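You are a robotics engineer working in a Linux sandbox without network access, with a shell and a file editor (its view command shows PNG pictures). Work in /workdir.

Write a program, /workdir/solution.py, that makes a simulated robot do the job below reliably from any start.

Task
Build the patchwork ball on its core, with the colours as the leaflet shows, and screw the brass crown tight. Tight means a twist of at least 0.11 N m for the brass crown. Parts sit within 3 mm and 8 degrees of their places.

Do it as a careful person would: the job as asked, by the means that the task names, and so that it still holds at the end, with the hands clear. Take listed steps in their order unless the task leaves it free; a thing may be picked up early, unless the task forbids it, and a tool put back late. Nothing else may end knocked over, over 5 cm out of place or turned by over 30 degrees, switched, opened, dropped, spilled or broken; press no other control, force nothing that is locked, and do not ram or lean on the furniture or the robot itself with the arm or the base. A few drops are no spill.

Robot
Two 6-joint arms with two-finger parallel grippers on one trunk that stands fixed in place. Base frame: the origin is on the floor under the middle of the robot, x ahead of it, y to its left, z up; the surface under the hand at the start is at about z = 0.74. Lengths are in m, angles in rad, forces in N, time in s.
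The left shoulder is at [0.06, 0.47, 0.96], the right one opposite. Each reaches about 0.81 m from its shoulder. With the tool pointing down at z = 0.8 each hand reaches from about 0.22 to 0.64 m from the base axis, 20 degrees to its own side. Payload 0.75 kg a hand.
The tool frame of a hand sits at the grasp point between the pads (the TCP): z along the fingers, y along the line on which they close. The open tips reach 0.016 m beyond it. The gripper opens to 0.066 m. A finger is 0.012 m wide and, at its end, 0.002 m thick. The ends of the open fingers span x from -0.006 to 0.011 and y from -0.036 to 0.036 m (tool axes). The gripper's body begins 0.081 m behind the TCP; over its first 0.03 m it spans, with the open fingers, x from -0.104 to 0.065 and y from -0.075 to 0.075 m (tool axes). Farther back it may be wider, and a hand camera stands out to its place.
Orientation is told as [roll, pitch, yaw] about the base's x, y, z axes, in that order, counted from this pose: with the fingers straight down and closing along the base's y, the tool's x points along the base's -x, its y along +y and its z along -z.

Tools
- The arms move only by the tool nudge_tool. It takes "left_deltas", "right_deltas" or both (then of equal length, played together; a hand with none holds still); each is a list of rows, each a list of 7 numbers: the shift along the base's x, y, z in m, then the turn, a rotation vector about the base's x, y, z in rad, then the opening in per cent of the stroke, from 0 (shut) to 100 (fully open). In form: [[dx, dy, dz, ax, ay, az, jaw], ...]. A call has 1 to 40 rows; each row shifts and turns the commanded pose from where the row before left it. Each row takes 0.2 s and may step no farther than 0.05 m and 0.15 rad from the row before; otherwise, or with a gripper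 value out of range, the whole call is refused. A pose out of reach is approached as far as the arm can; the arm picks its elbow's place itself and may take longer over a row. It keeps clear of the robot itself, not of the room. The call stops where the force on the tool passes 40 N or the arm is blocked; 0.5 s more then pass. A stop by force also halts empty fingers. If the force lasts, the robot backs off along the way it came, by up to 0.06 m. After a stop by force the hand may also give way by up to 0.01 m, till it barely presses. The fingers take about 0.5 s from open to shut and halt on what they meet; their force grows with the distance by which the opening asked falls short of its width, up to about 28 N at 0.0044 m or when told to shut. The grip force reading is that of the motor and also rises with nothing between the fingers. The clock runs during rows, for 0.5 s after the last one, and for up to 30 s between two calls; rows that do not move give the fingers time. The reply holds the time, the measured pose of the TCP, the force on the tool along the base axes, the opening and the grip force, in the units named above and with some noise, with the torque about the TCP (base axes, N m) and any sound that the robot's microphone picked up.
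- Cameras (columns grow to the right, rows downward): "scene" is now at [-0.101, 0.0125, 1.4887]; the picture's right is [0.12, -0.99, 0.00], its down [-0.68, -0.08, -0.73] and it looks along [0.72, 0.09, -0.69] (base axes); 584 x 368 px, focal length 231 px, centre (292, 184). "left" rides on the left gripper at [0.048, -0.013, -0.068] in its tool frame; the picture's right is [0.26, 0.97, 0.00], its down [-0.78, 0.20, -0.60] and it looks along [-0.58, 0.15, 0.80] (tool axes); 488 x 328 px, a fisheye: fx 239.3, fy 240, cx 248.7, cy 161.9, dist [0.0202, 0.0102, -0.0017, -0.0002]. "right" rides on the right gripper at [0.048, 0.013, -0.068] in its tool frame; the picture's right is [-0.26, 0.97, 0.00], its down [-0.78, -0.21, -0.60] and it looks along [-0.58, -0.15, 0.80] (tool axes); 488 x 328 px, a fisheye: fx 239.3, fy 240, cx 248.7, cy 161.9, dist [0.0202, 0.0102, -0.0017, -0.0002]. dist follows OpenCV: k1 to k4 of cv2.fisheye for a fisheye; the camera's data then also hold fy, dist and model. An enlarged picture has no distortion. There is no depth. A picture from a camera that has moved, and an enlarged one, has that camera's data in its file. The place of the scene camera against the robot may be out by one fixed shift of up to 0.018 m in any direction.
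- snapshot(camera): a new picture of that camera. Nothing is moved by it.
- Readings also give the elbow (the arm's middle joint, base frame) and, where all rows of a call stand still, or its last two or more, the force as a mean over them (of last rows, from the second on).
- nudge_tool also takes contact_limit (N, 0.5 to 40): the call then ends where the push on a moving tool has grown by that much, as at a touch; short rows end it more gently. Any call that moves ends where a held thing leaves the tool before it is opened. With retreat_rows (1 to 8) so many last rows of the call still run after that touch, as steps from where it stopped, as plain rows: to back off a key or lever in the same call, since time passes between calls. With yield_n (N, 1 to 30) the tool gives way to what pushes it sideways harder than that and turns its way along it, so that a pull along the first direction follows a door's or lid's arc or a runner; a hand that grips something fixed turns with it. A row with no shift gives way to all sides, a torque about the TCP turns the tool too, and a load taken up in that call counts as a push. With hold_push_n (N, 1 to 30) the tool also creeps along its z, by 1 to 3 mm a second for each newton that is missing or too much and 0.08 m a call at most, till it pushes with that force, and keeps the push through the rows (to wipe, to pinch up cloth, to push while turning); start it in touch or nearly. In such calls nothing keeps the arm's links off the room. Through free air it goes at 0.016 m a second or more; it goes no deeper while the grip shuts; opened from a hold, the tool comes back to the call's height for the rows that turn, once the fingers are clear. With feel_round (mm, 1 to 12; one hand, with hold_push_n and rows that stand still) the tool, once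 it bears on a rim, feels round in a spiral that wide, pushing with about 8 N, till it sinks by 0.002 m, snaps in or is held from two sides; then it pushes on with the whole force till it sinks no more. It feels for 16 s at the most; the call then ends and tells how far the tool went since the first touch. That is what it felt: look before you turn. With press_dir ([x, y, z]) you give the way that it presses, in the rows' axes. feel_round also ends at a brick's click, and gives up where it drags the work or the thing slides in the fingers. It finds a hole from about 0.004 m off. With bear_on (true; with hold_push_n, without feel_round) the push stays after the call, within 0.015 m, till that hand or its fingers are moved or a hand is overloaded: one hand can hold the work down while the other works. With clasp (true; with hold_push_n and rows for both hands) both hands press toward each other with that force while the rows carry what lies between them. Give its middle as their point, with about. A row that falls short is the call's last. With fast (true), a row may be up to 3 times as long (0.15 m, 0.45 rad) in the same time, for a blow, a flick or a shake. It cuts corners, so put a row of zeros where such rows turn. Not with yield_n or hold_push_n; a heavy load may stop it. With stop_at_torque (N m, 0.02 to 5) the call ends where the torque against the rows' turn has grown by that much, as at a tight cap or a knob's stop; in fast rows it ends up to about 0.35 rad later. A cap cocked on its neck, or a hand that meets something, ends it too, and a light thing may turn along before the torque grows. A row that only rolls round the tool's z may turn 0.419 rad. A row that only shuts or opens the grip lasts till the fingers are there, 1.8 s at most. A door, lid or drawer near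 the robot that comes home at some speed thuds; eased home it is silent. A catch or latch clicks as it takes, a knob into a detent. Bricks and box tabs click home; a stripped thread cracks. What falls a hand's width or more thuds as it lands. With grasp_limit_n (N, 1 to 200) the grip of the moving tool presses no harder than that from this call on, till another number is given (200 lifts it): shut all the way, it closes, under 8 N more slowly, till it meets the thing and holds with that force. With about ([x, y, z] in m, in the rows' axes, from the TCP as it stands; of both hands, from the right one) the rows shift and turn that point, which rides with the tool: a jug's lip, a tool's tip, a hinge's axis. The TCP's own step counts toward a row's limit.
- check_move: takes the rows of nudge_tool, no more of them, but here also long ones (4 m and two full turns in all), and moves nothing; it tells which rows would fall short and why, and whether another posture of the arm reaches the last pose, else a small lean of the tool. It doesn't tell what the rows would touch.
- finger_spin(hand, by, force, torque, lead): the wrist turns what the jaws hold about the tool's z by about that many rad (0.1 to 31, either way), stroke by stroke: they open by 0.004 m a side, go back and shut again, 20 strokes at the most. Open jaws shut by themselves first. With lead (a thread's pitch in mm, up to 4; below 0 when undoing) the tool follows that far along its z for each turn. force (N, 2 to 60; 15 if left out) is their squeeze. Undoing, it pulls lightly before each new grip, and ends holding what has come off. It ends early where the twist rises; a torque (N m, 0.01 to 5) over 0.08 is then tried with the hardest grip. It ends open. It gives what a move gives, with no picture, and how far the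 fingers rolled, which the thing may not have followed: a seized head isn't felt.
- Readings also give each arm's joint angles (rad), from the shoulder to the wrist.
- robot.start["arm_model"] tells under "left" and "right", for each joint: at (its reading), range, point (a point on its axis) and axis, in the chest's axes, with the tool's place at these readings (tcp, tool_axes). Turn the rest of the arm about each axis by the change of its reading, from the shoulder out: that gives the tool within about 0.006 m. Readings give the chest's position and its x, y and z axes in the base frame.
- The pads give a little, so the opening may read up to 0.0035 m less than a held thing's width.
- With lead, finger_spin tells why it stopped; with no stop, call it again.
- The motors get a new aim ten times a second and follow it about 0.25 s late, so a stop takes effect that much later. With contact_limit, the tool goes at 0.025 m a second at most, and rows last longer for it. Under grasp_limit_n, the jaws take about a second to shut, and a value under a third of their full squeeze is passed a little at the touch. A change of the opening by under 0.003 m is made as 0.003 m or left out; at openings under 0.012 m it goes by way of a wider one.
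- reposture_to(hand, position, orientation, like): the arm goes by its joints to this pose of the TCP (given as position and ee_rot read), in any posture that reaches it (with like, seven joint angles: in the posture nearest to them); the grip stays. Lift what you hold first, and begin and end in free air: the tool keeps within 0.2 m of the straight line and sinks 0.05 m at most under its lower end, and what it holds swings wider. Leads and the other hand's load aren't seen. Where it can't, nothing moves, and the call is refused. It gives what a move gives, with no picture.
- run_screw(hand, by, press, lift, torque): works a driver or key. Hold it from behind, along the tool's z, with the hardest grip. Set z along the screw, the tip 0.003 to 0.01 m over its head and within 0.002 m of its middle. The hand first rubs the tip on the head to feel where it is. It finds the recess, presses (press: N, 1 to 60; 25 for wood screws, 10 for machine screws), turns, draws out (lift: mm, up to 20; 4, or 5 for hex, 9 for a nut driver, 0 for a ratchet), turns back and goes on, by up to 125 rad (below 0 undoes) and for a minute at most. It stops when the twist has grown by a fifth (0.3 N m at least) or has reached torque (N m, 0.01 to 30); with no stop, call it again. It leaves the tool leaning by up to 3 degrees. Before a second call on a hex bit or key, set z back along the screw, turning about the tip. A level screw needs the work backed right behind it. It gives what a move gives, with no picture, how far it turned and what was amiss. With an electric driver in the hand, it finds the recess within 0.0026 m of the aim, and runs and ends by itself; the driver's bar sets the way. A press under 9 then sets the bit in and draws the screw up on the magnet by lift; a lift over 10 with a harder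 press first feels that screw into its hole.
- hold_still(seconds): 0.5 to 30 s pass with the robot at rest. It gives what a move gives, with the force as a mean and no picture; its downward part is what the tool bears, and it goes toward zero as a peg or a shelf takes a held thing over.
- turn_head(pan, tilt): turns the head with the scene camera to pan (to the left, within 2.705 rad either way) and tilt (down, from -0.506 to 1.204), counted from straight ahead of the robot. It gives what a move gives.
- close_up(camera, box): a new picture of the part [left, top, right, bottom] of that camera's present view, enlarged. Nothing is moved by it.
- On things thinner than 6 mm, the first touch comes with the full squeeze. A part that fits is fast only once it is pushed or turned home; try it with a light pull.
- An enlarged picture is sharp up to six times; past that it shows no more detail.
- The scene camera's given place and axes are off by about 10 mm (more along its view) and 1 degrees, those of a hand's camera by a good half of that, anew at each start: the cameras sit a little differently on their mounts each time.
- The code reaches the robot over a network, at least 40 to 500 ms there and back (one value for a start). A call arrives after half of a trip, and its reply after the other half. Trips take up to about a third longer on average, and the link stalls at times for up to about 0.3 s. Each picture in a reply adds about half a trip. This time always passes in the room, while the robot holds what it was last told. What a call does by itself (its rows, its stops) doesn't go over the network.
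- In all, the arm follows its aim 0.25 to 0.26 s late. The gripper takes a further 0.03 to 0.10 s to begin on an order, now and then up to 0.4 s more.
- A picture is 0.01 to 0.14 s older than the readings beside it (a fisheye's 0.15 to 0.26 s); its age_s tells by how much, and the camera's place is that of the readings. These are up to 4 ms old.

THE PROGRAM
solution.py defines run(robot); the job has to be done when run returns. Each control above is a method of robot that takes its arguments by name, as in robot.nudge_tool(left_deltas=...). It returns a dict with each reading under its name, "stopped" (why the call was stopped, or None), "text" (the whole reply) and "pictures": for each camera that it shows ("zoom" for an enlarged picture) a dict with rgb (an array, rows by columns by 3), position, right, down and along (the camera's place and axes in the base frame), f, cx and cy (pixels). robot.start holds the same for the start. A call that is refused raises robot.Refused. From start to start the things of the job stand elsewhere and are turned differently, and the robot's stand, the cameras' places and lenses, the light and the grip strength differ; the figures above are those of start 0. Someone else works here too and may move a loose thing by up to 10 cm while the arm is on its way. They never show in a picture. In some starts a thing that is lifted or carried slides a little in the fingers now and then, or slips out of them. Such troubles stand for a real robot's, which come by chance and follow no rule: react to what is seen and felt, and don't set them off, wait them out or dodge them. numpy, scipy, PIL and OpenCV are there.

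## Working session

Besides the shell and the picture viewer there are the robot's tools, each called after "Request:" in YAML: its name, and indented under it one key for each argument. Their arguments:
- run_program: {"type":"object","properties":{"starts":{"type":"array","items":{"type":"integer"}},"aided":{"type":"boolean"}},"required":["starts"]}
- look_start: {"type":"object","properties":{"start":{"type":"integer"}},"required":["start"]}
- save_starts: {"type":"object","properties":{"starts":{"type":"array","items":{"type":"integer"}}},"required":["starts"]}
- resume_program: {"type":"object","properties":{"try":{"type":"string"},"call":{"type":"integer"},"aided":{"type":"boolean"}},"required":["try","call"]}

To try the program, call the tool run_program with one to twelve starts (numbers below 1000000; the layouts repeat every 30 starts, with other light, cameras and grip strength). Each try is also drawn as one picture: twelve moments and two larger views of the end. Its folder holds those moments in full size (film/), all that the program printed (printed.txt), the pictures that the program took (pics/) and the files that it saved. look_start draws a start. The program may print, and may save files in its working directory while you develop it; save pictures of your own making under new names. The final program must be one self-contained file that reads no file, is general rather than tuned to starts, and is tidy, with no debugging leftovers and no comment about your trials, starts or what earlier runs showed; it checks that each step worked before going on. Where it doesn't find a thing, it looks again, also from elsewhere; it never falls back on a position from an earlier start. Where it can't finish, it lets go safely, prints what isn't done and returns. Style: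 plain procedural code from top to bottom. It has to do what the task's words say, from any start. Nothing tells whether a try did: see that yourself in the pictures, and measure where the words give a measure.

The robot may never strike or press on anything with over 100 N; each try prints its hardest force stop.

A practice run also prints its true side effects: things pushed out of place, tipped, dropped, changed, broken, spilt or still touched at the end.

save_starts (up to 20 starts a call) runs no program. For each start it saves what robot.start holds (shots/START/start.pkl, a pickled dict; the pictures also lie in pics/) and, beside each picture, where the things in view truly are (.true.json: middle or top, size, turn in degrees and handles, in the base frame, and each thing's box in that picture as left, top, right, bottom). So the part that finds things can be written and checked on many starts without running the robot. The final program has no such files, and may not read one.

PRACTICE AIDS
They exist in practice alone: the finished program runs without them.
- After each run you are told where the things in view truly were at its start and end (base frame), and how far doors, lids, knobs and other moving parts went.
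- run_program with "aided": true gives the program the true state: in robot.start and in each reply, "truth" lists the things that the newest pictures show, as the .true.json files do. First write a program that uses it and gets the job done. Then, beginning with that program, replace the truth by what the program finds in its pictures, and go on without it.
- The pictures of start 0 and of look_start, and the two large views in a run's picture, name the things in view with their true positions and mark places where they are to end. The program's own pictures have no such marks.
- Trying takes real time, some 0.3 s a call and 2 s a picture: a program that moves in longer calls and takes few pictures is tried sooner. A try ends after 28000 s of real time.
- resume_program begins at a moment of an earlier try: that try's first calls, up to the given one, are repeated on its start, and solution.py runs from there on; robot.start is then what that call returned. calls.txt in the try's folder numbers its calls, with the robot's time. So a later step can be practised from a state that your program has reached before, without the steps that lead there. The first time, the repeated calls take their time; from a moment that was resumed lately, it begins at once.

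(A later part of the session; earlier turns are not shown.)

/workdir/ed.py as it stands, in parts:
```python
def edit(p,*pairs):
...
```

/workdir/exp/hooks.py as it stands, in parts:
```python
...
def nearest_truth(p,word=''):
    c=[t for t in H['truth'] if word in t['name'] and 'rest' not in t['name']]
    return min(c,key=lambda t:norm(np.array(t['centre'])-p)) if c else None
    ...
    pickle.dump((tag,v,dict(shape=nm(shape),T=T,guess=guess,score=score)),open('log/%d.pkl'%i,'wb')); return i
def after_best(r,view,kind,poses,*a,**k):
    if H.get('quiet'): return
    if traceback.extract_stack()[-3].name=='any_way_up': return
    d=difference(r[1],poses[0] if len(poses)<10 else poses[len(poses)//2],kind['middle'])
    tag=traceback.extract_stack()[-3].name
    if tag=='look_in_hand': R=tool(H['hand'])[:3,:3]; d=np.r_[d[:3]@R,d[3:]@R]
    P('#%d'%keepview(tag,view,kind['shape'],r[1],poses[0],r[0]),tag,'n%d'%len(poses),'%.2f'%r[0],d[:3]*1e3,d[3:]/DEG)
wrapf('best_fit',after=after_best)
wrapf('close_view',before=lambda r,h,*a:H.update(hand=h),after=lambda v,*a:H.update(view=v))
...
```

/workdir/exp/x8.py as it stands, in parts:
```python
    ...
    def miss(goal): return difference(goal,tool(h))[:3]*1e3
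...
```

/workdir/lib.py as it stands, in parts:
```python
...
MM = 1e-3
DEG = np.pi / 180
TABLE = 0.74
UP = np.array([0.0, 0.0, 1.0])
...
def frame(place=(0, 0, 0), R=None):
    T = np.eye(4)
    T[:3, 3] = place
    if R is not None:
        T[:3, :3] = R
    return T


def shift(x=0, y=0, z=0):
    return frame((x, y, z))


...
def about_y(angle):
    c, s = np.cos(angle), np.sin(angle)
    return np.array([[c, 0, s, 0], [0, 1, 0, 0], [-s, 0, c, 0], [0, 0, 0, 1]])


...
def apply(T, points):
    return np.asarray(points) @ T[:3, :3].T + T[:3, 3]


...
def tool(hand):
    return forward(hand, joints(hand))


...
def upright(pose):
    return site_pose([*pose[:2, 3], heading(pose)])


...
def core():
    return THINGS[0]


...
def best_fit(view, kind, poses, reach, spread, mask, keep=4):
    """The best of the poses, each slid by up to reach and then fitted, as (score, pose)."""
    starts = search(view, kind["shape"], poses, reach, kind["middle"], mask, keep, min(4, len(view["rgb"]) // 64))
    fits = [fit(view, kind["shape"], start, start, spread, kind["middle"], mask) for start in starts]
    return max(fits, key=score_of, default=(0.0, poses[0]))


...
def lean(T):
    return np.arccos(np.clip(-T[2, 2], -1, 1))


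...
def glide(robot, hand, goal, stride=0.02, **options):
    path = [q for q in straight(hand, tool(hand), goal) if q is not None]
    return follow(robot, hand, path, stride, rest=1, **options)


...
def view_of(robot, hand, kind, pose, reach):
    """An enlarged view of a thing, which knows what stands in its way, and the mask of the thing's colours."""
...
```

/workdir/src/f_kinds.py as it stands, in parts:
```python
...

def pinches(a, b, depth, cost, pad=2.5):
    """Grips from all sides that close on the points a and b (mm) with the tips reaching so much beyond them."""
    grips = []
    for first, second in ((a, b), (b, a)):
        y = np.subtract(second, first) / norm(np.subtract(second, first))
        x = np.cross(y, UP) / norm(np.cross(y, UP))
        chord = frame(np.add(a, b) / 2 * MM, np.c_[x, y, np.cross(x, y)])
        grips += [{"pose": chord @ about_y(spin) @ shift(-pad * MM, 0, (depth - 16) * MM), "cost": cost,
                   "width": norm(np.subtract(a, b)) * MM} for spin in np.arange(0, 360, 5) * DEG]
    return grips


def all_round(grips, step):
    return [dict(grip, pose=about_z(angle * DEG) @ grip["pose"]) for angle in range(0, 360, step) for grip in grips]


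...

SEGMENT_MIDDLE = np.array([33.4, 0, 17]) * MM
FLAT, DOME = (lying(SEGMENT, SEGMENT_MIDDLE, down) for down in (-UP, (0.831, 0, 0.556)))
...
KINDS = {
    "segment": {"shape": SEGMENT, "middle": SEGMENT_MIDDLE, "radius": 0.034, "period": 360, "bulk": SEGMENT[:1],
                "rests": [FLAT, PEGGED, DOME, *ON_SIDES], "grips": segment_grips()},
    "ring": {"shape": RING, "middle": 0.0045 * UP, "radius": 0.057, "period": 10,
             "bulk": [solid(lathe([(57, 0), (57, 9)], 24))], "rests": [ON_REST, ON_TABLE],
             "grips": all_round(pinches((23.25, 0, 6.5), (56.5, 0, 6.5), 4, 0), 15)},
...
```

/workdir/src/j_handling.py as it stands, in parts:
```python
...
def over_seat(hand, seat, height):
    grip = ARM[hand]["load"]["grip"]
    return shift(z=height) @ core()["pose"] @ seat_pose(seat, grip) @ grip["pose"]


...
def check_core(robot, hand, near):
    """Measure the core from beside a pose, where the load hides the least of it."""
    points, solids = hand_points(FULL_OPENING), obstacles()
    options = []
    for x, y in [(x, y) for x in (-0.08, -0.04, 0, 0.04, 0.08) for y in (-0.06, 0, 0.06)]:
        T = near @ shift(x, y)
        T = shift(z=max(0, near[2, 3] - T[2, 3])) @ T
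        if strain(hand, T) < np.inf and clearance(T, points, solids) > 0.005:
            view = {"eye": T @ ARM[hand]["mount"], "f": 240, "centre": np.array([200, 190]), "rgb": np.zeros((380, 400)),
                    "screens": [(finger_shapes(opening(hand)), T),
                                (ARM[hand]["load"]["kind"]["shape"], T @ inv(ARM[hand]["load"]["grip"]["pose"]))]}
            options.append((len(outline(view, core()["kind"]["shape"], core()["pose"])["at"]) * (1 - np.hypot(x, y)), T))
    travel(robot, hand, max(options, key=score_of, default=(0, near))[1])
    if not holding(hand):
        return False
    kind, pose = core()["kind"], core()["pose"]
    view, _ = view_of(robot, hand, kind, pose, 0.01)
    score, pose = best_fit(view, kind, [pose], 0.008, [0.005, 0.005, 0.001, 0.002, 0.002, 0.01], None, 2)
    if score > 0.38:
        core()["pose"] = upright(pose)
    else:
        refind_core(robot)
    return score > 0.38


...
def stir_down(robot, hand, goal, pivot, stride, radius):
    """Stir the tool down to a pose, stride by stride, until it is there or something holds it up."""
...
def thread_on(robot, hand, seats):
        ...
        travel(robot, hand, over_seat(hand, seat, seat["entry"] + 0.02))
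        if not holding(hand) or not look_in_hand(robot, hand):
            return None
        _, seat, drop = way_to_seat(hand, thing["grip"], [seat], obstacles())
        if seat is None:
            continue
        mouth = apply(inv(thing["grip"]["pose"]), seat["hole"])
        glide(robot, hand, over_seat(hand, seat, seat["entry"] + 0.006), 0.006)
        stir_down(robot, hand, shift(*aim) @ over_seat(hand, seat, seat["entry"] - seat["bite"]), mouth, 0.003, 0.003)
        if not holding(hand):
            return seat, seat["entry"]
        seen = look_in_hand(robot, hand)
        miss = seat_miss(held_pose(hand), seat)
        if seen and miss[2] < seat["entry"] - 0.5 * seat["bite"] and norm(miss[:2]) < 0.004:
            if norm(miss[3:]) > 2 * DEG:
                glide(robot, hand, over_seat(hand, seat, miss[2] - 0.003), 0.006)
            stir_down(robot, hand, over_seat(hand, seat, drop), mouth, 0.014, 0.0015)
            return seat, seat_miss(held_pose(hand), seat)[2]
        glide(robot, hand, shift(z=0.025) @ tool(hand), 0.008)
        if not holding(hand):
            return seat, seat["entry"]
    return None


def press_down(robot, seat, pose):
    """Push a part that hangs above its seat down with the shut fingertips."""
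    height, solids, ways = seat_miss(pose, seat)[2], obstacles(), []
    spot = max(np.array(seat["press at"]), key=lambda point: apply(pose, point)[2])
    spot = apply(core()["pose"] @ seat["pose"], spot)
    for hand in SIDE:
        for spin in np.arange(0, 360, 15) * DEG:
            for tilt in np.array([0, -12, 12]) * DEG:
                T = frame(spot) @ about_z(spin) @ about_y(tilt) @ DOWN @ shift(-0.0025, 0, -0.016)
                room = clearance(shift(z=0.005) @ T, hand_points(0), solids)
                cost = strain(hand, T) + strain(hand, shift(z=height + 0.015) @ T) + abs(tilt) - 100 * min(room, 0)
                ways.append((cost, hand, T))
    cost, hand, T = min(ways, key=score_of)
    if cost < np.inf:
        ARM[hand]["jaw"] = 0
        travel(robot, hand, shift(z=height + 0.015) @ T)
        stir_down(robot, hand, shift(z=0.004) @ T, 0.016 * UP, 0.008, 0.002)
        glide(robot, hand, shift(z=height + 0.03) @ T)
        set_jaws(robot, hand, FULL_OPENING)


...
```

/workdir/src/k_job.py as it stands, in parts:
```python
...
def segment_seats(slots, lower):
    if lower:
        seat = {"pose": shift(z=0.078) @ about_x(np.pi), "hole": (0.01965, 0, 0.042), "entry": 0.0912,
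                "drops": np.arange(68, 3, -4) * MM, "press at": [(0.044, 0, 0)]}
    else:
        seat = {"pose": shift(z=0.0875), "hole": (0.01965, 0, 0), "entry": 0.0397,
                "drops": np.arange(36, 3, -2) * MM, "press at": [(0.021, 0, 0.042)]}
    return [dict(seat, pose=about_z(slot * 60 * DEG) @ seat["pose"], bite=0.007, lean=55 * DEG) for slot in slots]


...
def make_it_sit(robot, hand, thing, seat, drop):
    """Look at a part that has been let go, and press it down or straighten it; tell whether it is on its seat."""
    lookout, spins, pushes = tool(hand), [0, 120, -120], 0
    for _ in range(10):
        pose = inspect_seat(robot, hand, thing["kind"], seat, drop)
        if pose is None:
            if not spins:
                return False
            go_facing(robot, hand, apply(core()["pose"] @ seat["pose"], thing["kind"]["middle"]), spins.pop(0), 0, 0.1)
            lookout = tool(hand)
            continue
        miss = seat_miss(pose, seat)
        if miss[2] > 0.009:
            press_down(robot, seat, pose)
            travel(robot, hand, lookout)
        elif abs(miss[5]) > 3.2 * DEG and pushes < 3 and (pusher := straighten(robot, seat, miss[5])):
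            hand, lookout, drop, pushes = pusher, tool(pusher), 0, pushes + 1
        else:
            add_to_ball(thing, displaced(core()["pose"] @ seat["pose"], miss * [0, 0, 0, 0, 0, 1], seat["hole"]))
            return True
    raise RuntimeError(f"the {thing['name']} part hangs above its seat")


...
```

```bash
cd /workdir && for r in 2 11 12; do grep -B4 "grip False" runs/039_start$r/log.txt | grep -E "TAKE|look_at|settle|False|any" | sed 's/  */ /g' | cut -c1-130; done; echo; sed -n '/CHECKPOINT 8/,/CHECKPOINT 14/p' runs/039_start2/log.txt | grep -E "====|stirred|threaded|INSP|PRESS|STRAI|TAKE|!!|~~" | sed 's/  */ /g' | cut -c1-190
```

```text
 279 704 TAKE ring right at [ 713.5 -288.6 767.2] lean 24 cost 0.0 q [ 0.3 1.1 0.7 -0.2 0.9 -2.8]
 282 717 #65 look_at n3 0.76 [-1.5 -1.1 -0.6] [ 0.5 -1.3 8.8]
 282 717 grip False w 45.4/33.2
 625 1492 TAKE red left at [504.9 8. 755.9] lean 15 cost 0.5 q [-0.8 1.1 0.7 0.1 1.1 2.6]
 628 1504 #146 look_at n3 0.20 [-12.8 29.6 0.2] [-0.2 0.1 -8.1]
 628 1504 any way ['0.19', '0.17', '0.20', '0.18', '0.15']
 628 1504 grip False w 43.8/43.3
 64 137 #16 look_at n3 0.72 [ 0.1 -0.3 0.5] [ 0.2 -0.1 -2. ]
 64 137 TAKE red right at [ 468.6 -222.2 756. ] lean 1 cost 0.3 q [ 0.5 0.7 1.5 -0. 0.9 0.5]
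 66 142 #17 look_at n3 0.67 [-4.8 0.1 2.4] [ 0.6 -0.9 0.4]
 66 142 grip False w 44.8/45.7
 369 788 TAKE cream right at [ 456.3 -413.3 759.5] lean 10 cost 0.1 q [0.1 0.5 2.1 0.2 0.5 2.6]
 371 797 #88 look_at n3 0.63 [ 0.1 -0.6 -2. ] [-0.9 0.3 0.5]
 371 797 grip False w 44.8/46.4
 489 1029 TAKE red right at [ 534.4 -434. 762.8] lean 7 cost 0.5 q [0. 0.6 1.6 0.1 0.8 0.5]
 491 1036 #122 look_at n3 0.48 [1.9 1.2 0.9] [-3. 2.3 0. ]
 491 1036 any way ['0.72', '0.30', '0.34', '0.37', '0.47']
 491 1036 grip False w 43.7/43.3

 325 817 ===== fit_part blue
 325 817 TAKE blue right at [ 508. -545.3 753. ] lean 15 cost 0.3 q [-0.2 0.6 1.8 0.4 0.6 2. ]
 342 861 stirred 0.3,-1.5|12(3) -2.4,0.6|10(5) 0.5,0.2|6(2) 0.3,0.2|4(2) 0.4,0.0|0(2)
 346 872 stirred 0.5,0.1|29(2) 0.2,0.3|18(5) 0.7,0.2|3(3) 0.1,0.6|0(3)
 346 872 threaded (180, 4)
 349 876 #80 INSPECT [ 1. -0.4 3.6 0.2 -0.6 -3.3] | TRUE blue r 33 az -4 z 109 yaw -4 tilt 0
 349 876 STRAIGHTEN -3.3
 352 886 #81 INSPECT [ 1.4 0.5 -1.4 -0.7 0.1 -3.9] | TRUE blue r 33 az -4 z 109 yaw -4 tilt 0
 364 905 #82 INSPECT [ 1.5 0.3 -1.2 -0.1 0.4 -4.6] | TRUE blue r 32 az -2 z 109 yaw -5 tilt 0
 364 905 STRAIGHTEN -4.6
 366 907 #83 INSPECT [ 1.3 0.1 -1.6 -0.5 0. -5. ] | TRUE blue r 32 az -2 z 109 yaw -5 tilt 0
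 375 921 #84 INSPECT [ 2.1 -0.1 0.8 -0.7 0. -8.9] | TRUE blue r 33 az -6 z 109 yaw -9 tilt 0
 375 921 STRAIGHTEN -8.9
 377 923 #85 INSPECT [ 1.7 -0.2 -0.2 -1.1 0.2 -9. ] | TRUE blue r 33 az -6 z 109 yaw -9 tilt 0
 387 939 #86 INSPECT [ 1.1 -0.2 -1.7 -0.4 0.1 -0.7] | TRUE blue r 33 az -1 z 109 yaw 0 tilt 0
 387 939 ===== fit_part blue
 387 939 TAKE blue right at [ 454.4 -408.5 755.5] lean 2 cost 0.4 q [ 0.2 0.5 1.9 -0. 0.7 -0. ]
 406 984 stirred -2.0,-1.2|11(-0) -0.4,0.6|8(2) -0.7,-0.8|5(-2) -0.1,-0.1|3(1) -0.4,-0.2|0(2)
 408 988 stirred -0.5,-0.3|11(2) -1.7,-0.1|-0(1)
 408 988 threaded (0, 22)
 411 991 #92 INSPECT [-0.6 0.4 5.2 -0.4 0.1 1.2] | TRUE blue r 33 az 1 z 109 yaw 1 tilt 0
 411 991 ===== fit_part cream
 411 991 TAKE cream right at [ 597.1 -374.4 756.7] lean 15 cost 0.3 q [0.1 0.8 1.4 0.3 0.8 2. ]
 429 1040 stirred 1.2,1.0|15(4) 1.5,1.0|15(7) 1.4,1.7|14(9) 0.7,1.6|14(12) -0.5,1.0|12(9)
 440 1066 stirred -0.8,-0.2|14(3) -0.6,-0.8|10(2) 0.6,-1.0|5(-0) 0.0,-0.2|2(2) 0.3,-1.1|-0(1)
 442 1070 stirred -0.0,-1.0|6(1) -0.5,0.0|0(3)
 442 1070 threaded (60, 26)
 445 1073 #102 INSPECT [-0.8 -1.6 5.4 0.2 0.2 0.6] | TRUE cream r 33 az 1 z 109 yaw 1 tilt 0
 445 1073 ===== fit_part cream
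 445 1073 TAKE cream right at [ 420.8 -296.6 759. ] lean 0 cost 0.3 q [ 0.5 0.5 1.9 -0. 0.7 -0.1]
 462 1116 stirred -0.2,0.6|14(4) -0.9,-0.4|8(3) -0.5,-0.8|6(2) -0.8,0.0|4(1) -0.3,-0.6|-1(1)
 464 1120 stirred -0.3,-0.6|2(1) -0.3,-0.1|0(4)
 464 1120 threaded (-120, 30)
 467 1124 #108 INSPECT [-0.2 -0.6 5.4 0.9 -0.7 0.7] | TRUE cream r 33 az 1 z 109 yaw 1 tilt 0
 467 1124 ===== fit_part red
 467 1124 TAKE red right at [ 360.2 -201. 754.8] lean 1 cost 0.5 q [ 0.8 0.5 1.9 -0. 0.7 -0.4]
 486 1171 stirred 0.3,-0.9|13(3) 0.4,-1.4|9(2) 0.8,-0.2|6(3) 0.3,0.1|4(3) 0.7,0.4|4(5) 0.8,0.5|4(10) 0.7,0.3|4(14)
 499 1201 stirred -1.2,-0.6|13(3) -0.2,-0.9|9(2) -0.5,0.0|6(2) 0.2,-0.2|4(4) 0.6,0.2|4(6) 0.6,0.4|4(11) 0.6,0.3|4(11)
 513 1234 stirred -1.5,0.6|16(3) -0.9,-0.7|11(3) -0.5,-0.7|9(2) -1.2,-0.3|5(2) -1.7,0.2|4(7) -1.6,0.4|4(12) -1.4,0.4|4(13) -0.9,1.1|4(17)
 524 1258 stirred 2.5,-1.9|16(4) 3.1,-1.2|14(6) 2.7,-0.9|14(7) 2.3,-0.1|13(11) 2.2,0.8|13(13)
 537 1288 stirred 2.0,1.4|13(3) 0.9,0.1|9(3) 1.3,-0.2|7(2) 1.1,0.2|5(3) 1.2,0.7|5(8) 1.1,0.5|5(8) 1.1,1.4|4(12)
 539 1291 threaded None
 544 1303 TAKE red right at [ 351.5 -195.5 758.4] lean 0 cost 0.5 q [ 0.7 0.5 1.9 0. 0.7 -1.9]
 560 1336 stirred 2.3,-0.2|14(6) 1.6,-0.3|14(7) 1.3,0.9|14(11) 0.8,1.1|13(11)
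 570 1356 stirred 1.5,0.6|14(3) 2.0,0.3|14(8) 2.0,0.7|14(12) 1.8,0.6|13(12)
 582 1383 stirred -1.8,-0.1|12(2) -0.6,-1.1|8(3) -1.2,-0.2|6(4) -1.1,0.3|6(10) -1.1,0.5|6(12) -1.3,0.4|6(12)
 594 1410 stirred 1.4,-0.8|13(3) 0.8,-1.2|9(3) 0.5,-2.3|6(4) 0.7,-1.6|6(7) 0.7,-1.3|6(12) 0.7,-1.2|6(13)
 608 1443 stirred 1.2,1.5|12(4) 1.2,0.2|8(2) 0.9,0.6|6(7) 0.4,0.0|3(3) 0.1,0.1|3(4) 0.1,0.3|2(11) -0.0,0.5|2(13) -0.1,0.6|2(15)
 609 1443 stirred -0.9,-0.8|-1(15)
 609 1443 threaded (120, 35)
 612 1447 #144 INSPECT [-0.3 0.8 33. 2.3 -1.1 2.4] | TRUE red b r 35 az 3 z 134 yaw -1 tilt 10
 612 1447 PRESS
 620 1479 stirred 0.8,-0.9|43(-2) 0.9,-2.8|38(1) 0.1,-0.9|30(2) 1.2,-0.3|22(2) 1.1,0.3|15(2) 0.6,0.3|5(3) 0.7,-0.6|0(2)
 625 1492 #145 INSPECT [-0.3 -1.3 6.7 0.1 -0.6 -0.8] | TRUE red b r 32 az -0 z 109 yaw -2 tilt 0
 625 1492 ===== fit_part red
 625 1492 TAKE red left at [504.9 8. 755.9] lean 15 cost 0.5 q [-0.8 1.1 0.7 0.1 1.1 2.6]
 636 1513 TAKE red left at [457.1 24.9 756.4] lean 11 cost 0.5 q [-0.9 1. 1. 0.1 1. -0.3]
 653 1556 stirred 0.4,-0.2|15(4) 0.8,0.9|9(1) 0.8,-1.7|8(6) -0.3,0.8|5(7) -0.8,1.1|1(2)
 654 1556 stirred -1.1,1.0|-1(2)
 654 1556 threaded (-60, 33)
 657 1559 #152 INSPECT [ 0.1 1. -1.7 0.9 -1. 0.7] | TRUE red b r 33 az -2 z 109 yaw 0 tilt 0
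```

```bash
cd /workdir && python3 - <<'EOF'
from ed import edit
edit('src/f_kinds.py',
(('def pinches(','def all_round('),'''def pinches(a, b, depth, cost, pad=2.5, beyond=0):
    """Grips from all sides that close on the points a and b (mm), the tips reaching past them by depth.

    Fingers that come slanting from above, where a segment tapers, reach farther still by up to beyond."""
    grips = []
    for first, second in ((a, b), (b, a)):
        y = np.subtract(second, first) / norm(np.subtract(second, first))
        x = np.cross(y, UP) / norm(np.cross(y, UP))
        chord = frame(np.add(a, b) / 2 * MM, np.c_[x, y, np.cross(x, y)])
        for spin in np.arange(0, 360, 5) * DEG:
            ahead = beyond * np.sin(spin) * abs(np.sin(spin)) * (np.cos(spin) < 0)
            grips.append({"pose": chord @ shift(ahead * MM) @ about_y(spin) @ shift(-pad * MM, 0, (depth - 16) * MM),
                          "cost": cost, "width": norm(np.subtract(a, b)) * MM})
    return grips


'''),
(('    grips = []\n    for x, y, z, cost','SEGMENT_MIDDLE ='),'''    grips = []
    for x, y, z in ((47.7, 26.8, 4), (47.1, 26.4, 8), (46, 25.8, 12), (44.6, 25, 16), (42.5, 23.8, 21)):
        chords = [((11.5, 0, z), (1.14 * x, 0, z), 1.2), ((x, -y, z), (x, y, z), 1.8)]
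        for side in (-1, 1):
            corner, normal = np.array([x, -side * y, z]), np.array([-0.5, side * 0.866, 0])
            chords += [(corner - (0.67 + corner @ normal) * normal, corner, 0),
                       ((11.5, -5.8 * side, z), (1.1 * x, 0.535 * y * side, z), 1.5)]
        grips += [grip for a, b, cost in chords for grip in pinches(a, b, 4.5, cost + z / 30, beyond=11)]
    return grips


'''))
edit('src/j_handling.py',
('''    kind, pose = core()["kind"], core()["pose"]
    view, _ = view_of(robot, hand, kind, pose, 0.01)
    score, pose = best_fit(view, kind, [pose], 0.008, [0.005, 0.005, 0.001, 0.002, 0.002, 0.01], None, 2)
    if score > 0.38:
        core()["pose"] = upright(pose)
''','''    kind, pose = core()["kind"], core()["pose"]
    view, _ = view_of(robot, hand, kind, pose, 0.01)
    score, pose = best_fit(view, kind, [upright(pose)], 0.008, [0.005, 0.005, 0.002, 0.002, 0.002, 0.01], None, 2)
    if score > 0.38:
        core()["pose"] = shift(z=pose[2, 3] - TABLE) @ upright(pose)
'''),
('''        stir_down(robot, hand, shift(*aim) @ over_seat(hand, seat, seat["entry"] - seat["bite"]), mouth, 0.003, 0.003)
''','''        engaged = max(drop, seat["entry"] - seat["bite"])
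        stir_down(robot, hand, shift(*aim) @ over_seat(hand, seat, engaged), mouth, 0.003, 0.003)
'''),
('''            if norm(miss[3:]) > 2 * DEG:
                glide(robot, hand, over_seat(hand, seat, miss[2] - 0.003), 0.006)
            stir_down(robot, hand, over_seat(hand, seat, drop), mouth, 0.014, 0.0015)
''','''            if norm(miss[3:]) > 2 * DEG:
                glide(robot, hand, over_seat(hand, seat, max(drop, miss[2] - 0.003)), 0.006)
            if miss[2] > drop + 0.003:
                stir_down(robot, hand, over_seat(hand, seat, drop), mouth, 0.014, 0.0015)
'''),
('stir_down(robot, hand, shift(z=0.004) @ T, 0.016 * UP, 0.008, 0.002)','stir_down(robot, hand, shift(z=0.006) @ T, 0.016 * UP, 0.008, 0.002)'))
edit('src/k_job.py',
('"drops": np.arange(68, 3, -4) * MM','"drops": np.arange(68, 11, -4) * MM'),
('"drops": np.arange(36, 3, -2) * MM','"drops": np.arange(34, 11, -2) * MM'),
('abs(miss[5]) > 3.2 * DEG','abs(miss[5]) > 3.8 * DEG'))
s=open('exp/hooks.py').read()
s=s.replace("""'%.2f'%r[0],d[:3]*1e3,d[3:]/DEG)
""","""'%.2f'%r[0],d[:3]*1e3,d[3:]/DEG,error(kind,r[1]))
""").replace("def after_best(","""def error(kind,T):
    k=next((n for n in('segment','ring','crown') if kind is KINDS[n]),'core'); p=apply(T,{'segment':(.0333,0,.021),'ring':(0,0,.0045),'crown':(0,0,.016),'core':(0,0,.07)}[k])
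    t=nearest_truth(p,{'segment':'ball segment','ring':'braid'}.get(k,k)); return 'err %s lean %.0f'%((p-t['centre'])*1e3,lean(tool(H['hand']))/DEG) if t else ''
def after_best(""")
open('exp/hooks.py','w').write(s)
EOF
python3 build.py && (OMP_NUM_THREADS=1 python3 mock.py "[3,5,23,24]" > m0.txt & OMP_NUM_THREADS=1 python3 mock.py "[8,10,27,19]" > m1.txt; wait; cat m0.txt m1.txt | sed 's/.*|//' | cut -c1-420)
```

```text
 redL14/12 redL0/48 bluL14/12 bluL0/48 creL14/12 creL14/12 (rinR45) rinR0/39 bluL0/24 (redL29) (croL45) FAIL lost blue
 redL24/12 (redL19) redL24/56 bluL24/12 (bluL30) bluL25/60 creL14/12 creL9/20 rinR0/39 bluR34/22 (bluR24*) bluR0/24 creR0/24 creR0/20 redR0/28 redR0/28 (croL50) croL0/6
 redL14/12 redL9/20 bluL14/12 bluL14/12 creL14/12 creL0/48 rinR4/39 bluR0/24 bluL0/24 creL45/30 (creR50*) creR0/30 redR0/28 redR0/28 (croL34) croL0/6
 redL14/12 redL19/12 bluL14/12 bluL0/48 creL14/12 creL14/12 rinR0/39 bluR0/24 (creR14) (bluR50) bluR0/24 creR0/30 (creR45*) creR0/30 redR0/28 redR0/28 (croL24) croL0/6
 redL14/12 redL14/12 bluL14/12 bluL0/48 creL14/12 creL14/12 (rinR19) rinR0/39 bluR0/24 bluL50/20 creR0/30 (creR50) creR0/30 redR0/28 redL0/28 (croL44) croL0/6
 redL14/12 redL14/12 bluL14/12 bluL24/12 creL14/12 creL0/48 rinR4/39 bluR0/24 (creR19) FAIL lost blue
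 redL14/12 redL14/12 bluL14/12 bluL24/12 creL14/12 creL0/48 rinR0/39 bluR0/24 bluR39/22 creL0/24 creL0/24 redR0/28 redR0/28 croL0/6
 redL14/12 redL14/12 bluL14/12 bluL0/48 creL14/12 creL0/48 (rinR30) rinR0/39 bluR0/24 (bluL50*) bluL0/24 creR0/24 creR0/24 redL0/28 redR0/28 (croL19) croL0/6
```

```bash
cd /workdir && ls && wc -l src/*.py && ls runs | tail -5 && cat build.py && cat mock.py
```

```text
__pycache__
build.py
c1.py
c29.txt
cal10.pkl
cal29.pkl
coreviews.pkl
coreviews2.pkl
d1.py
d2.py
dbg.py
dbg1.py
ed.py
exp
far.py
far2.py
far3.py
fr.py
g1.py
g2.py
g3.py
g4.py
g5.py
g6.py
g7.py
g8.py
geo_opt.py
geo_seg.py
k1.py
k2.py
lay.py
lib.py
m0.txt
m1.txt
mock.py
mont.py
pics
runs
s1.py
s2.py
s3.py
s4.py
s5.py
s6.py
segviews.pkl
shots
show.py
solution.py
src
src_v1
st.py
st10.pkl
start0
sumr.py
t1.py
t2.py
truth.py
vis.py
xlib.py
   75 src/a_geometry.py
   92 src/b_models.py
  209 src/c_vision.py
  115 src/d_arm.py
   69 src/e_eyes.py
   68 src/f_kinds.py
  141 src/g_finding.py
  283 src/h_planning.py
  202 src/i_looking.py
  285 src/j_handling.py
  248 src/k_job.py
 1787 total
041_start1
042_start1
043_start3
044_start3
045_start3
import sys,glob
parts=sorted(glob.glob('/workdir/src/[a-y]_*.py'))
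src=''.join(open(p).read() for p in parts)
open('/workdir/lib.py','w').write(src)
if len(sys.argv)>1: open('/workdir/solution.py','w').write(src+''.join(open(a).read() for a in sys.argv[1:]))
# kinematic dry run of the planner on the true layouts
import sys,time,lib; from lib import *; from truth import things
np.set_printoptions(precision=2,suppress=True,linewidth=170)
def pose_of(t):
    k=t['name'].split()[-1]; c=np.array(t['centre'])
    if k=='segment':
        T=frame(c)@about_z(t['yaw']*DEG); return t['name'].split()[0],(T@about_x(np.pi) if t['tilt']>90 else T)@shift(-.0333,0,-.021)
    if k=='ring': return k,frame([*c[:2],.764])
    if k=='crown': return k,frame([*c[:2],.74])
    if k=='stand': return 'core',frame([*c[:2],.74])@about_z(t['yaw']*DEG)
LOG=[]
def pick_up(robot,thing,hand,grip):
    T=thing['pose']@grip['pose']; LOG.append('%s%s%d%s'%(thing['name'][:3],hand[0].upper(),lean(T)/DEG,'*'*(grip['cost']>1)))
    thing.update(grip=grip,pose=None); ARM[hand]['load']=thing; return True
def set_down(robot,hand,stances):
    thing=ARM[hand].pop('load'); pose=plan_setting_down(hand,thing,stances); del thing['grip']
    if stances[0][2,2]<0: pose=shift(*apply(pose,SEGMENT_MIDDLE)[:2])@about_z(np.arctan2(pose[1,1],pose[0,1])-np.pi/2-(np.arctan2(DOME[1,1],DOME[0,1])-np.pi/2))@DOME
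    elif thing['kind'] is KINDS['segment']: pose=shift(*apply(pose,SEGMENT_MIDDLE)[:2])@about_z(np.arctan2(pose[1,1],pose[0,1])-np.pi/2)@FLAT
    else: pose=shift(z=-.001)@pose
    thing['pose']=pose; LOG[-1]='('+LOG[-1]+')'
def pull_core(robot,hand,grip,end):
    LOG.append('pull%s%d>%d,%d'%(hand[0].upper(),lean(core()['pose']@grip['pose'])/DEG,*end*100)); core()['pose']=shift(*end-core()['pose'][:2,3])@core()['pose']
def thread_on(robot,hand,seats):
    c,seat,drop=way_to_seat(hand,ARM[hand]['load']['grip'],seats,obstacles()); LOG[-1]+='/%d'%round(drop*1e3); return seat,drop
def fit_part(robot,name,seats,up=False):
    thing,hand,seat,drop=lib.bring_to_seat(robot,name,seats,up); ARM[hand].pop('load'); add_to_ball(thing,core()['pose']@seat['pose']); return seat
def find_all(robot,things,count):
    if any(t['pose'] is None for t in things): raise RuntimeError('lost '+things[0]['name'])
def visit(robot,thing): thing['doubt']=.004; return True
for f in (pick_up,set_down,pull_core,thread_on,fit_part,find_all,visit): setattr(lib,f.__name__,f)
def setup(s):
    THINGS.clear(); FIXTURES.clear(); LOG.clear(); SCENE["core's way"]=[]
    for t in things(s):
        p=pose_of(t)
        if p: THINGS.append(dict(name=p[0],kind=KINDS[KIND_OF[p[0]]],pose=p[1],doubt=.004 if p[0]=="core" else .02))
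    THINGS.sort(key=lambda t:t['name']!='core'); ys=[t['pose'][1,3] for t in THINGS]
    SCENE['table']=((MAP[...,1]>min(min(ys)-.1,-.5))&(MAP[...,1]<max(ys)+.1)&(MAP[...,0]>.17)).astype(np.uint8); note_fixtures()
if __name__=='__main__':
  for s in eval(sys.argv[1]):
    setup(s); t0=time.time()
    try:
        bring_core_near(None); LOG.append('|'); build_layer(None,("red","blue","cream"),True); fit_part(None,'ring',ring_seats()); build_layer(None,("blue","cream","red"),False); fit_part(None,'crown',crown_seats())
    except RuntimeError as e: LOG.append('FAIL '+str(e))
    print(s,'%.0fs'%(time.time()-t0),*LOG,flush=True)
```

```bash
cd /workdir && cat src/a_geometry.py src/h_planning.py
```

```text
from itertools import islice

import cv2
import numpy as np
from numpy.linalg import inv, norm
from scipy.ndimage import gaussian_filter
from scipy.optimize import least_squares
from scipy.sparse import csr_matrix
from scipy.sparse.csgraph import dijkstra
from scipy.spatial import ConvexHull
from scipy.spatial.transform import Rotation

MM = 1e-3
DEG = np.pi / 180
TABLE = 0.74
UP = np.array([0.0, 0.0, 1.0])


# ---------------------------------------------------------------- frames

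def turn(vector):
    return cv2.Rodrigues(np.array(vector, float))[0]


def rotvec(R):
    return Rotation.from_matrix(R).as_rotvec()


def frame(place=(0, 0, 0), R=None):
    T = np.eye(4)
    T[:3, 3] = place
    if R is not None:
        T[:3, :3] = R
    return T


def shift(x=0, y=0, z=0):
    return frame((x, y, z))


def about_x(angle):
    c, s = np.cos(angle), np.sin(angle)
    return np.array([[1, 0, 0, 0], [0, c, -s, 0], [0, s, c, 0], [0, 0, 0, 1]])


def about_y(angle):
    c, s = np.cos(angle), np.sin(angle)
    return np.array([[c, 0, s, 0], [0, 1, 0, 0], [-s, 0, c, 0], [0, 0, 0, 1]])


def about_z(angle):
    c, s = np.cos(angle), np.sin(angle)
    return np.array([[c, -s, 0, 0], [s, c, 0, 0], [0, 0, 1, 0], [0, 0, 0, 1]])


def apply(T, points):
    return np.asarray(points) @ T[:3, :3].T + T[:3, 3]


def difference(A, B, pivot=(0, 0, 0)):
    """The shift of the pivot and the turn that lead from pose B to pose A."""
    return np.r_[apply(A, pivot) - apply(B, pivot), rotvec(A[:3, :3] @ B[:3, :3].T)]


def displaced(T, step, pivot=(0, 0, 0)):
    centre, R = apply(T, pivot), turn(step[3:])
    return frame(centre + step[:3] - R @ centre, R) @ T


def heading(T):
    return np.arctan2(T[1, 0], T[0, 0])


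def wrap(angle):
    return (angle + np.pi) % (2 * np.pi) - np.pi


# ---------------------------------------------------------------- keeping clear, and choosing grips

FIXTURES = []  # solids that stay where they are
STANDOFF = 0.06
SPARE_OPENING = 0.016
RELEASE_OPENING = 0.008


def hand_points(width):
    """Points on the fingers, the gripper's body, its camera and the wrist, in the tool frame."""
    points = []
    for z in (16, 12, 7, 0, -10, -20, -32, -45, -57, -69):
        t = min(1.1, (16 - z) / 61)
        points += [(x, side * (width / MM / 2 + y), z) for side in (-1, 1) for y in (6.5 * t, 2.05 + 28 * t)
                   for x in np.linspace(-2.4 - 22.6 * t, 7.4 + 12.1 * t, 3)]
    points += [(x, y, -81) for x in np.linspace(-104, 65, 9) for y in np.linspace(-75, 75, 8)]
    points += [(x, y, -111) for x in (-104, 65) for y in np.linspace(-75, 75, 8)]
    points += [(x, y, -68) for x in (36, 60) for y in (-25, 0, 25)]
    return np.vstack([points, lathe([(60, -111), (55, -140), (50, -170), (50, -200)], 12)]) * MM


def obstacles(*ignored):
    """The solids to keep clear of, with some more room around things that only the scene camera has seen."""
    solids = list(FIXTURES)
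    for thing in THINGS:
        if thing["pose"] is not None and not any(thing is other for other in ignored):
            solids += [dict(part, planes=part["planes"] - [0, 0, 0, 0.15 * thing["doubt"]])
                       for part in moved(thing["kind"]["bulk"], thing["pose"])]
    return solids


def clearance(T, points, solids):
    """The least room left around points of the tool frame; the farther from the tips, the more they need."""
    need = np.clip(0.001 + 0.04 * (0.016 - points[:, 2]), 0.001, 0.005)
    points = apply(T, points)
    room = (points[:, 2] - TABLE - need).min()
    for part in solids:
        if norm(part["middle"] - T[:3, 3]) < part["radius"] + 0.23:
            near = ((points - part["middle"]) ** 2).sum(1) < (part["radius"] + 0.03) ** 2
            if near.any():
                gaps = (points[near] @ part["planes"][:, :3].T + part["planes"][:, 3]).max(1)
                room = min(room, (gaps - need[near]).min())
    return room


def strain(hand, T):
    """A cost that grows near the ends of the arm's range, and is infinite beyond them."""
    q = inverse(hand, T)
    if q is None:
        return np.inf
    motors = q - ARM[hand]["offset"]
    spare = min(HIGHEST[1] - motors[1], (motors[2] - 0.4) / 3, (motors[4] - 0.12) / 2, (2.3 - abs(motors[3])) / 3,
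                (HIGHEST[5] - 0.05 - abs(motors[5])) / 2, 1.9 - motors[4], 2.7 - motors[2])
    return np.inf if spare < 0.01 else 5 * max(0, 0.12 - spare)


def lean(T):
    return np.arccos(np.clip(-T[2, 2], -1, 1))


def standoff(hand, T, share=1.0):
    """A pose on the way in to T: back along the fingers, but more upright where the arm is nearly straight."""
    if strain(hand, T @ shift(z=-STANDOFF)) < 0.4:
        return T @ shift(z=-STANDOFF * share)
    return shift(z=0.6 * STANDOFF * share) @ T @ shift(z=-0.5 * STANDOFF * share)


def reach_cost(hand, T, width, solids):
    """What it costs to come in to a grip at T and to lift from there."""
    cost = 0
    way = [T, shift(z=0.04) @ T] + [standoff(hand, T, share) for share in (1, 0.5, 0.25)]
    for pose in way[:3]:
        cost = max(cost, strain(hand, pose))
        if cost == np.inf:
            return cost
    points, room = hand_points(min(FULL_OPENING, width + SPARE_OPENING)), 1
    for pose in way:
        room = min(room, clearance(pose, points, solids))
        if room < 0:
            return np.inf
    return cost + 100 * max(0, 0.002 - room)


def level_pose(thing):
    """A thing's pose, raised by as much as it seems to be sunk in the table."""
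    return shift(z=max(0, -underside(thing))) @ thing["pose"]


def ways_to_pick(thing, grips=None):
    """The (cost, hand, grip) by which a thing can be taken, the best first; grips that have missed cost more."""
    pose, solids, ways = level_pose(thing), obstacles(thing), []
    for grip in grips or thing["kind"]["grips"]:
        T = pose @ grip["pose"]
        if lean(T) < 62 * DEG:
            cost = grip["cost"] + lean(T) + 0.3 * thing.get("missed", []).count(grip["width"])
            ways += [(cost + strain(hand, T), hand, grip) for hand in SIDE]
    for cost, hand, grip in sorted(ways, key=score_of):
        cost += reach_cost(hand, pose @ grip["pose"], grip["width"], solids)
        if cost < np.inf:
            yield cost, hand, grip


def seat_pose(seat, grip):
    """Where a part belongs on the core; a round part's turn is counted from the grip on it."""
    if seat["hole"][0]:
        return seat["pose"]
    side = grip["pose"][:2, 3] if norm(grip["pose"][:2, 3]) > 0.02 else grip["pose"][:2, 1]
    return seat["pose"] @ about_z(-np.arctan2(side[1], side[0]))


def way_to_seat(hand, grip, seats, solids):
    """The best (cost, seat, drop) for a thing in that grip: it is let go as low as the fingers fit."""
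    best, points = (np.inf, None, None), hand_points(grip["width"] + RELEASE_OPENING)
    for seat in seats:
        T = core()["pose"] @ seat_pose(seat, grip) @ grip["pose"]
        if lean(T) > seat["lean"]:
            continue
        cost = max(strain(hand, shift(z=height) @ T) for height in (0, seat["entry"] + 0.02)) + 0.5 * lean(T)
        if cost < best[0]:
            for height in seat["drops"]:
                if len(seat["drops"]) > 1 and clearance(shift(z=height) @ T, points, solids) < 0:
                    break
                best = min(best, (cost + 40 * height, seat, height), key=score_of)
    return best


def plan_fitting(things, seats):
    """The best (thing, hand, grip) that leads straight from the table to a seat, or None."""
    best, solids = (np.inf, None), obstacles()
    for thing in things:
        for cost, hand, grip in ways_to_pick(thing):
            if cost > best[0] or grip["cost"] > 1:
                break
            best = min(best, (cost + way_to_seat(hand, grip, seats, solids)[0], (thing, hand, grip)), key=score_of)
    return best[1]


def cells_of(places):
    return ((places[..., :2] - MAP[0, 0]) / CELL).round().astype(np.int32)


def distance_map(solids):
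    """For each map cell, how far it is from the footprints of the solids."""
    free = np.ones(MAP.shape[:2], np.uint8)
    for part in solids:
        cv2.fillConvexPoly(free, cv2.convexHull(cells_of(part["corners"])[:, ::-1].copy()), 0)
    return cv2.distanceTransform(free, cv2.DIST_L2, 5) * CELL


def free_spots(hand, thing):
    """Places on the table, handy for that arm, that leave room around a thing and for the core's way."""
    points = MAP
    room = np.minimum(distance_map(obstacles(thing)), cv2.distanceTransform(SCENE["table"], cv2.DIST_L2, 5) * CELL - 0.05)
    for place in [core()["pose"][:2, 3], *SCENE["core's way"][::3]]:
        room = np.minimum(room, norm(points - place, axis=2) - 0.1)
    room -= thing["kind"]["radius"]
    merit = np.minimum(room, 0.06) - 0.3 * abs(norm(points - shoulder(hand)[:2], axis=2) - 0.4) - 0.03 * abs(points[..., 1])
    merit[(room < 0.01) | (points[..., 0] < 0.24 + thing["kind"]["radius"])] = -np.inf
    spots = []
    while len(spots) < 4 and merit.max() > -np.inf:
        spots.append(points[np.unravel_index(merit.argmax(), merit.shape)])
        merit[norm(points - spots[-1], axis=2) < 0.06] = -np.inf
    return spots


def ways_to_table(hand, grip, spots, stances, solids):
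    """The ways to set down a thing in that grip, the best first, as (cost, pose, the pose into which it rolls)."""
    ways = []
    for order, stance in enumerate(stances):
        if lean(stance @ grip["pose"]) < 62 * DEG:
            for rank, spot in enumerate(spots):
                for place in (shift(*spot) @ about_z(angle * DEG) for angle in range(0, 360, 30)):
                    pose = shift(z=0.001) @ place @ stance
                    cost = 0.5 * order + 0.2 * rank + lean(pose @ grip["pose"]) + strain(hand, pose @ grip["pose"])
                    ways.append((cost + 0.1 * abs(wrap(heading(pose) - np.pi)), pose, place @ stances[0]))
    for cost, pose, rest in sorted(ways, key=score_of):
        if cost < np.inf and reach_cost(hand, pose @ grip["pose"], grip["width"] - 0.006, solids) < np.inf:
            yield cost, pose, rest


def plan_setting_down(hand, thing, stances):
    """The pose in which to let go of the load: if it can be, one from which it can be taken to its seat."""
    spots = free_spots(hand, thing)
    ways = list(islice(ways_to_table(hand, thing["grip"], spots, stances, obstacles()), 30))
    for _, pose, rest in ways:
        if "seats" not in thing or plan_fitting([dict(thing, pose=rest)], thing["seats"]):
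            return pose
    if ways:
        return ways[0][1]
    pose = shift(*spots[0]) @ DOWN @ inv(thing["grip"]["pose"])
    return shift(z=TABLE + 0.002 - min(apply(pose, corners_of(thing["kind"]["bulk"]))[:, 2].min(), -0.016)) @ pose


def plan_moving(things, stances):
    """The best (thing, hand, grip) by which one of the things can be set down at a handy spot, or None."""
    best = np.inf, None
    for thing in things:
        spots, solids = {hand: free_spots(hand, thing) for hand in SIDE}, obstacles(thing)
        for count, (cost, hand, grip) in enumerate(ways_to_pick(thing)):
            if cost > best[0] or (count > 10 and best[1]):
                break
            cost += next(ways_to_table(hand, grip, spots[hand], stances, solids), [np.inf])[0]
            best = min(best, (cost, (thing, hand, grip)), key=score_of)
    return best[1]


def plan_core_way():
    """The cheapest way, as map points, on which to slide the core to where both hands reach all round it."""
    if not core()["kind"]["grips"]:
        return core()["pose"][None, :2, 3]
    points = MAP[::2, ::2]
    far = [norm(points - shoulder(hand)[:2], axis=2) for hand in SIDE]
    fixed, loose = distance_map(FIXTURES)[::2, ::2], distance_map(obstacles(core())[len(FIXTURES):])[::2, ::2]
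    fixed = np.minimum(fixed, cv2.distanceTransform(SCENE["table"], cv2.DIST_L2, 5)[::2, ::2] * CELL - 0.02)
    toll = 1 + 30 * ramp(fixed, 0.075, 0.06) + 3 * ramp(fixed, 0.11, 0.07) + 4 * ramp(loose, 0.09, 0.07)
    toll += 30 * ramp(np.minimum(*far), 0.67, 0.72) + 1000 * (fixed < 0.06)
    graph = grid_to_graph(toll)
    start = norm(points - core()["pose"][:2, 3], axis=2).argmin()
    costs, previous = dijkstra(graph, indices=start, return_predecessors=True)
    unfit = 60 * np.maximum(0, np.maximum(*far) - 0.525) + 60 * np.maximum(0, 0.26 - points[..., 0])
    unfit += 0.6 * ramp(loose, 0.11, 0.07) + 1.5 * ramp(fixed, 0.11, 0.06)
    cells = [(2 * CELL * costs + unfit.ravel()).argmin()]
    while cells[-1] != start:
        cells.append(previous[cells[-1]])
    return points.reshape(-1, 2)[cells[::-1]]


def grid_to_graph(toll):
    index = np.arange(toll.size).reshape(toll.shape)
    inner, links = index[2:-2, 2:-2].ravel(), []
    for step in [(a, b) for a in range(-2, 3) for b in range(-2, 3) if np.gcd(a, b) == 1]:
        neighbours = inner + step[0] * toll.shape[1] + step[1]
        links.append([toll.ravel()[neighbours] * norm(step), inner, neighbours])
    weights, sources, targets = np.hstack(links)
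    return csr_matrix((weights, (sources.astype(int), targets.astype(int))), shape=(toll.size, toll.size))


def plan_slide(way):
    """The (hand, grip, end) for the longest straight pull along the way, or None."""
    start, solids = core()["pose"], obstacles(core())
    room = distance_map(solids)
    least = min(0.068, room[tuple(cells_of(start[:3, 3]))] - CELL)
    ways = list(ways_to_pick(core()))
    for end in way[norm(way - start[:2, 3], axis=1) < 0.16][:0:-1]:
        stops = start[:2, 3] + np.linspace(0, 1, 9)[:, None] * (end - start[:2, 3])
        if room[tuple(cells_of(stops).T)].min() < least:
            continue
        for _, hand, grip in ways:
            poses = [shift(*stop - start[:2, 3]) @ start @ grip["pose"] for stop in stops[::-2]]
            if lean(poses[0]) > 24 * DEG and all(reach_cost(hand, T, grip["width"], solids) < np.inf for T in poses):
                return hand, grip, end
    return None


def raised(hand, T, height):
    """The pose lifted to at least that height, and drawn toward the shoulder as far as the arm needs."""
    inward = (shoulder(hand) - T[:3, 3]) * [1, 1, 0]
    for pull in np.arange(0, 0.4, 0.02):
        pose = frame(pull * inward + UP * max(0, height - T[2, 3])) @ T
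        q = inverse(hand, pose)
        if q is not None and (q[2] > 0.45 or height <= T[2, 3]):
            return pose
    return T


def route(hand, goal):
    """Joint angles that lead up, across and down to a pose, no higher than is needed to pass over everything."""
    load = ARM[hand].get("load")
    points, solids, start = hand_points(FULL_OPENING), obstacles(), tool(hand)
    if load:
        points = np.vstack([points, apply(inv(load["grip"]["pose"]), corners_of(load["kind"]["bulk"]))])
    for height in TABLE + np.arange(0.22 if core().get("doubt", 1) > 0.02 else 0.04, 0.32, 0.03):
        first, last = raised(hand, start, height), raised(hand, goal, height)
        a, b = inverse(hand, first), inverse(hand, last)
        across = np.linspace(a, b, int(abs(b - a).max() / 0.1 + abs(b - a)[:3].max() / 0.04) + 2)
        need = np.clip(0.5 * norm(first[:2, 3] - last[:2, 3]) + 0.03 * abs(b - a).max(), 0.004, 0.018)
        if all(clearance(forward(hand, q), points, solids) > need for q in across):
            break
    up = straight(hand, start, first) + [a] if height > start[2, 3] else []
    down = [b] + straight(hand, last, goal) if height > goal[2, 3] else []
    return [q for q in up + [b] + down if q is not None]
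```

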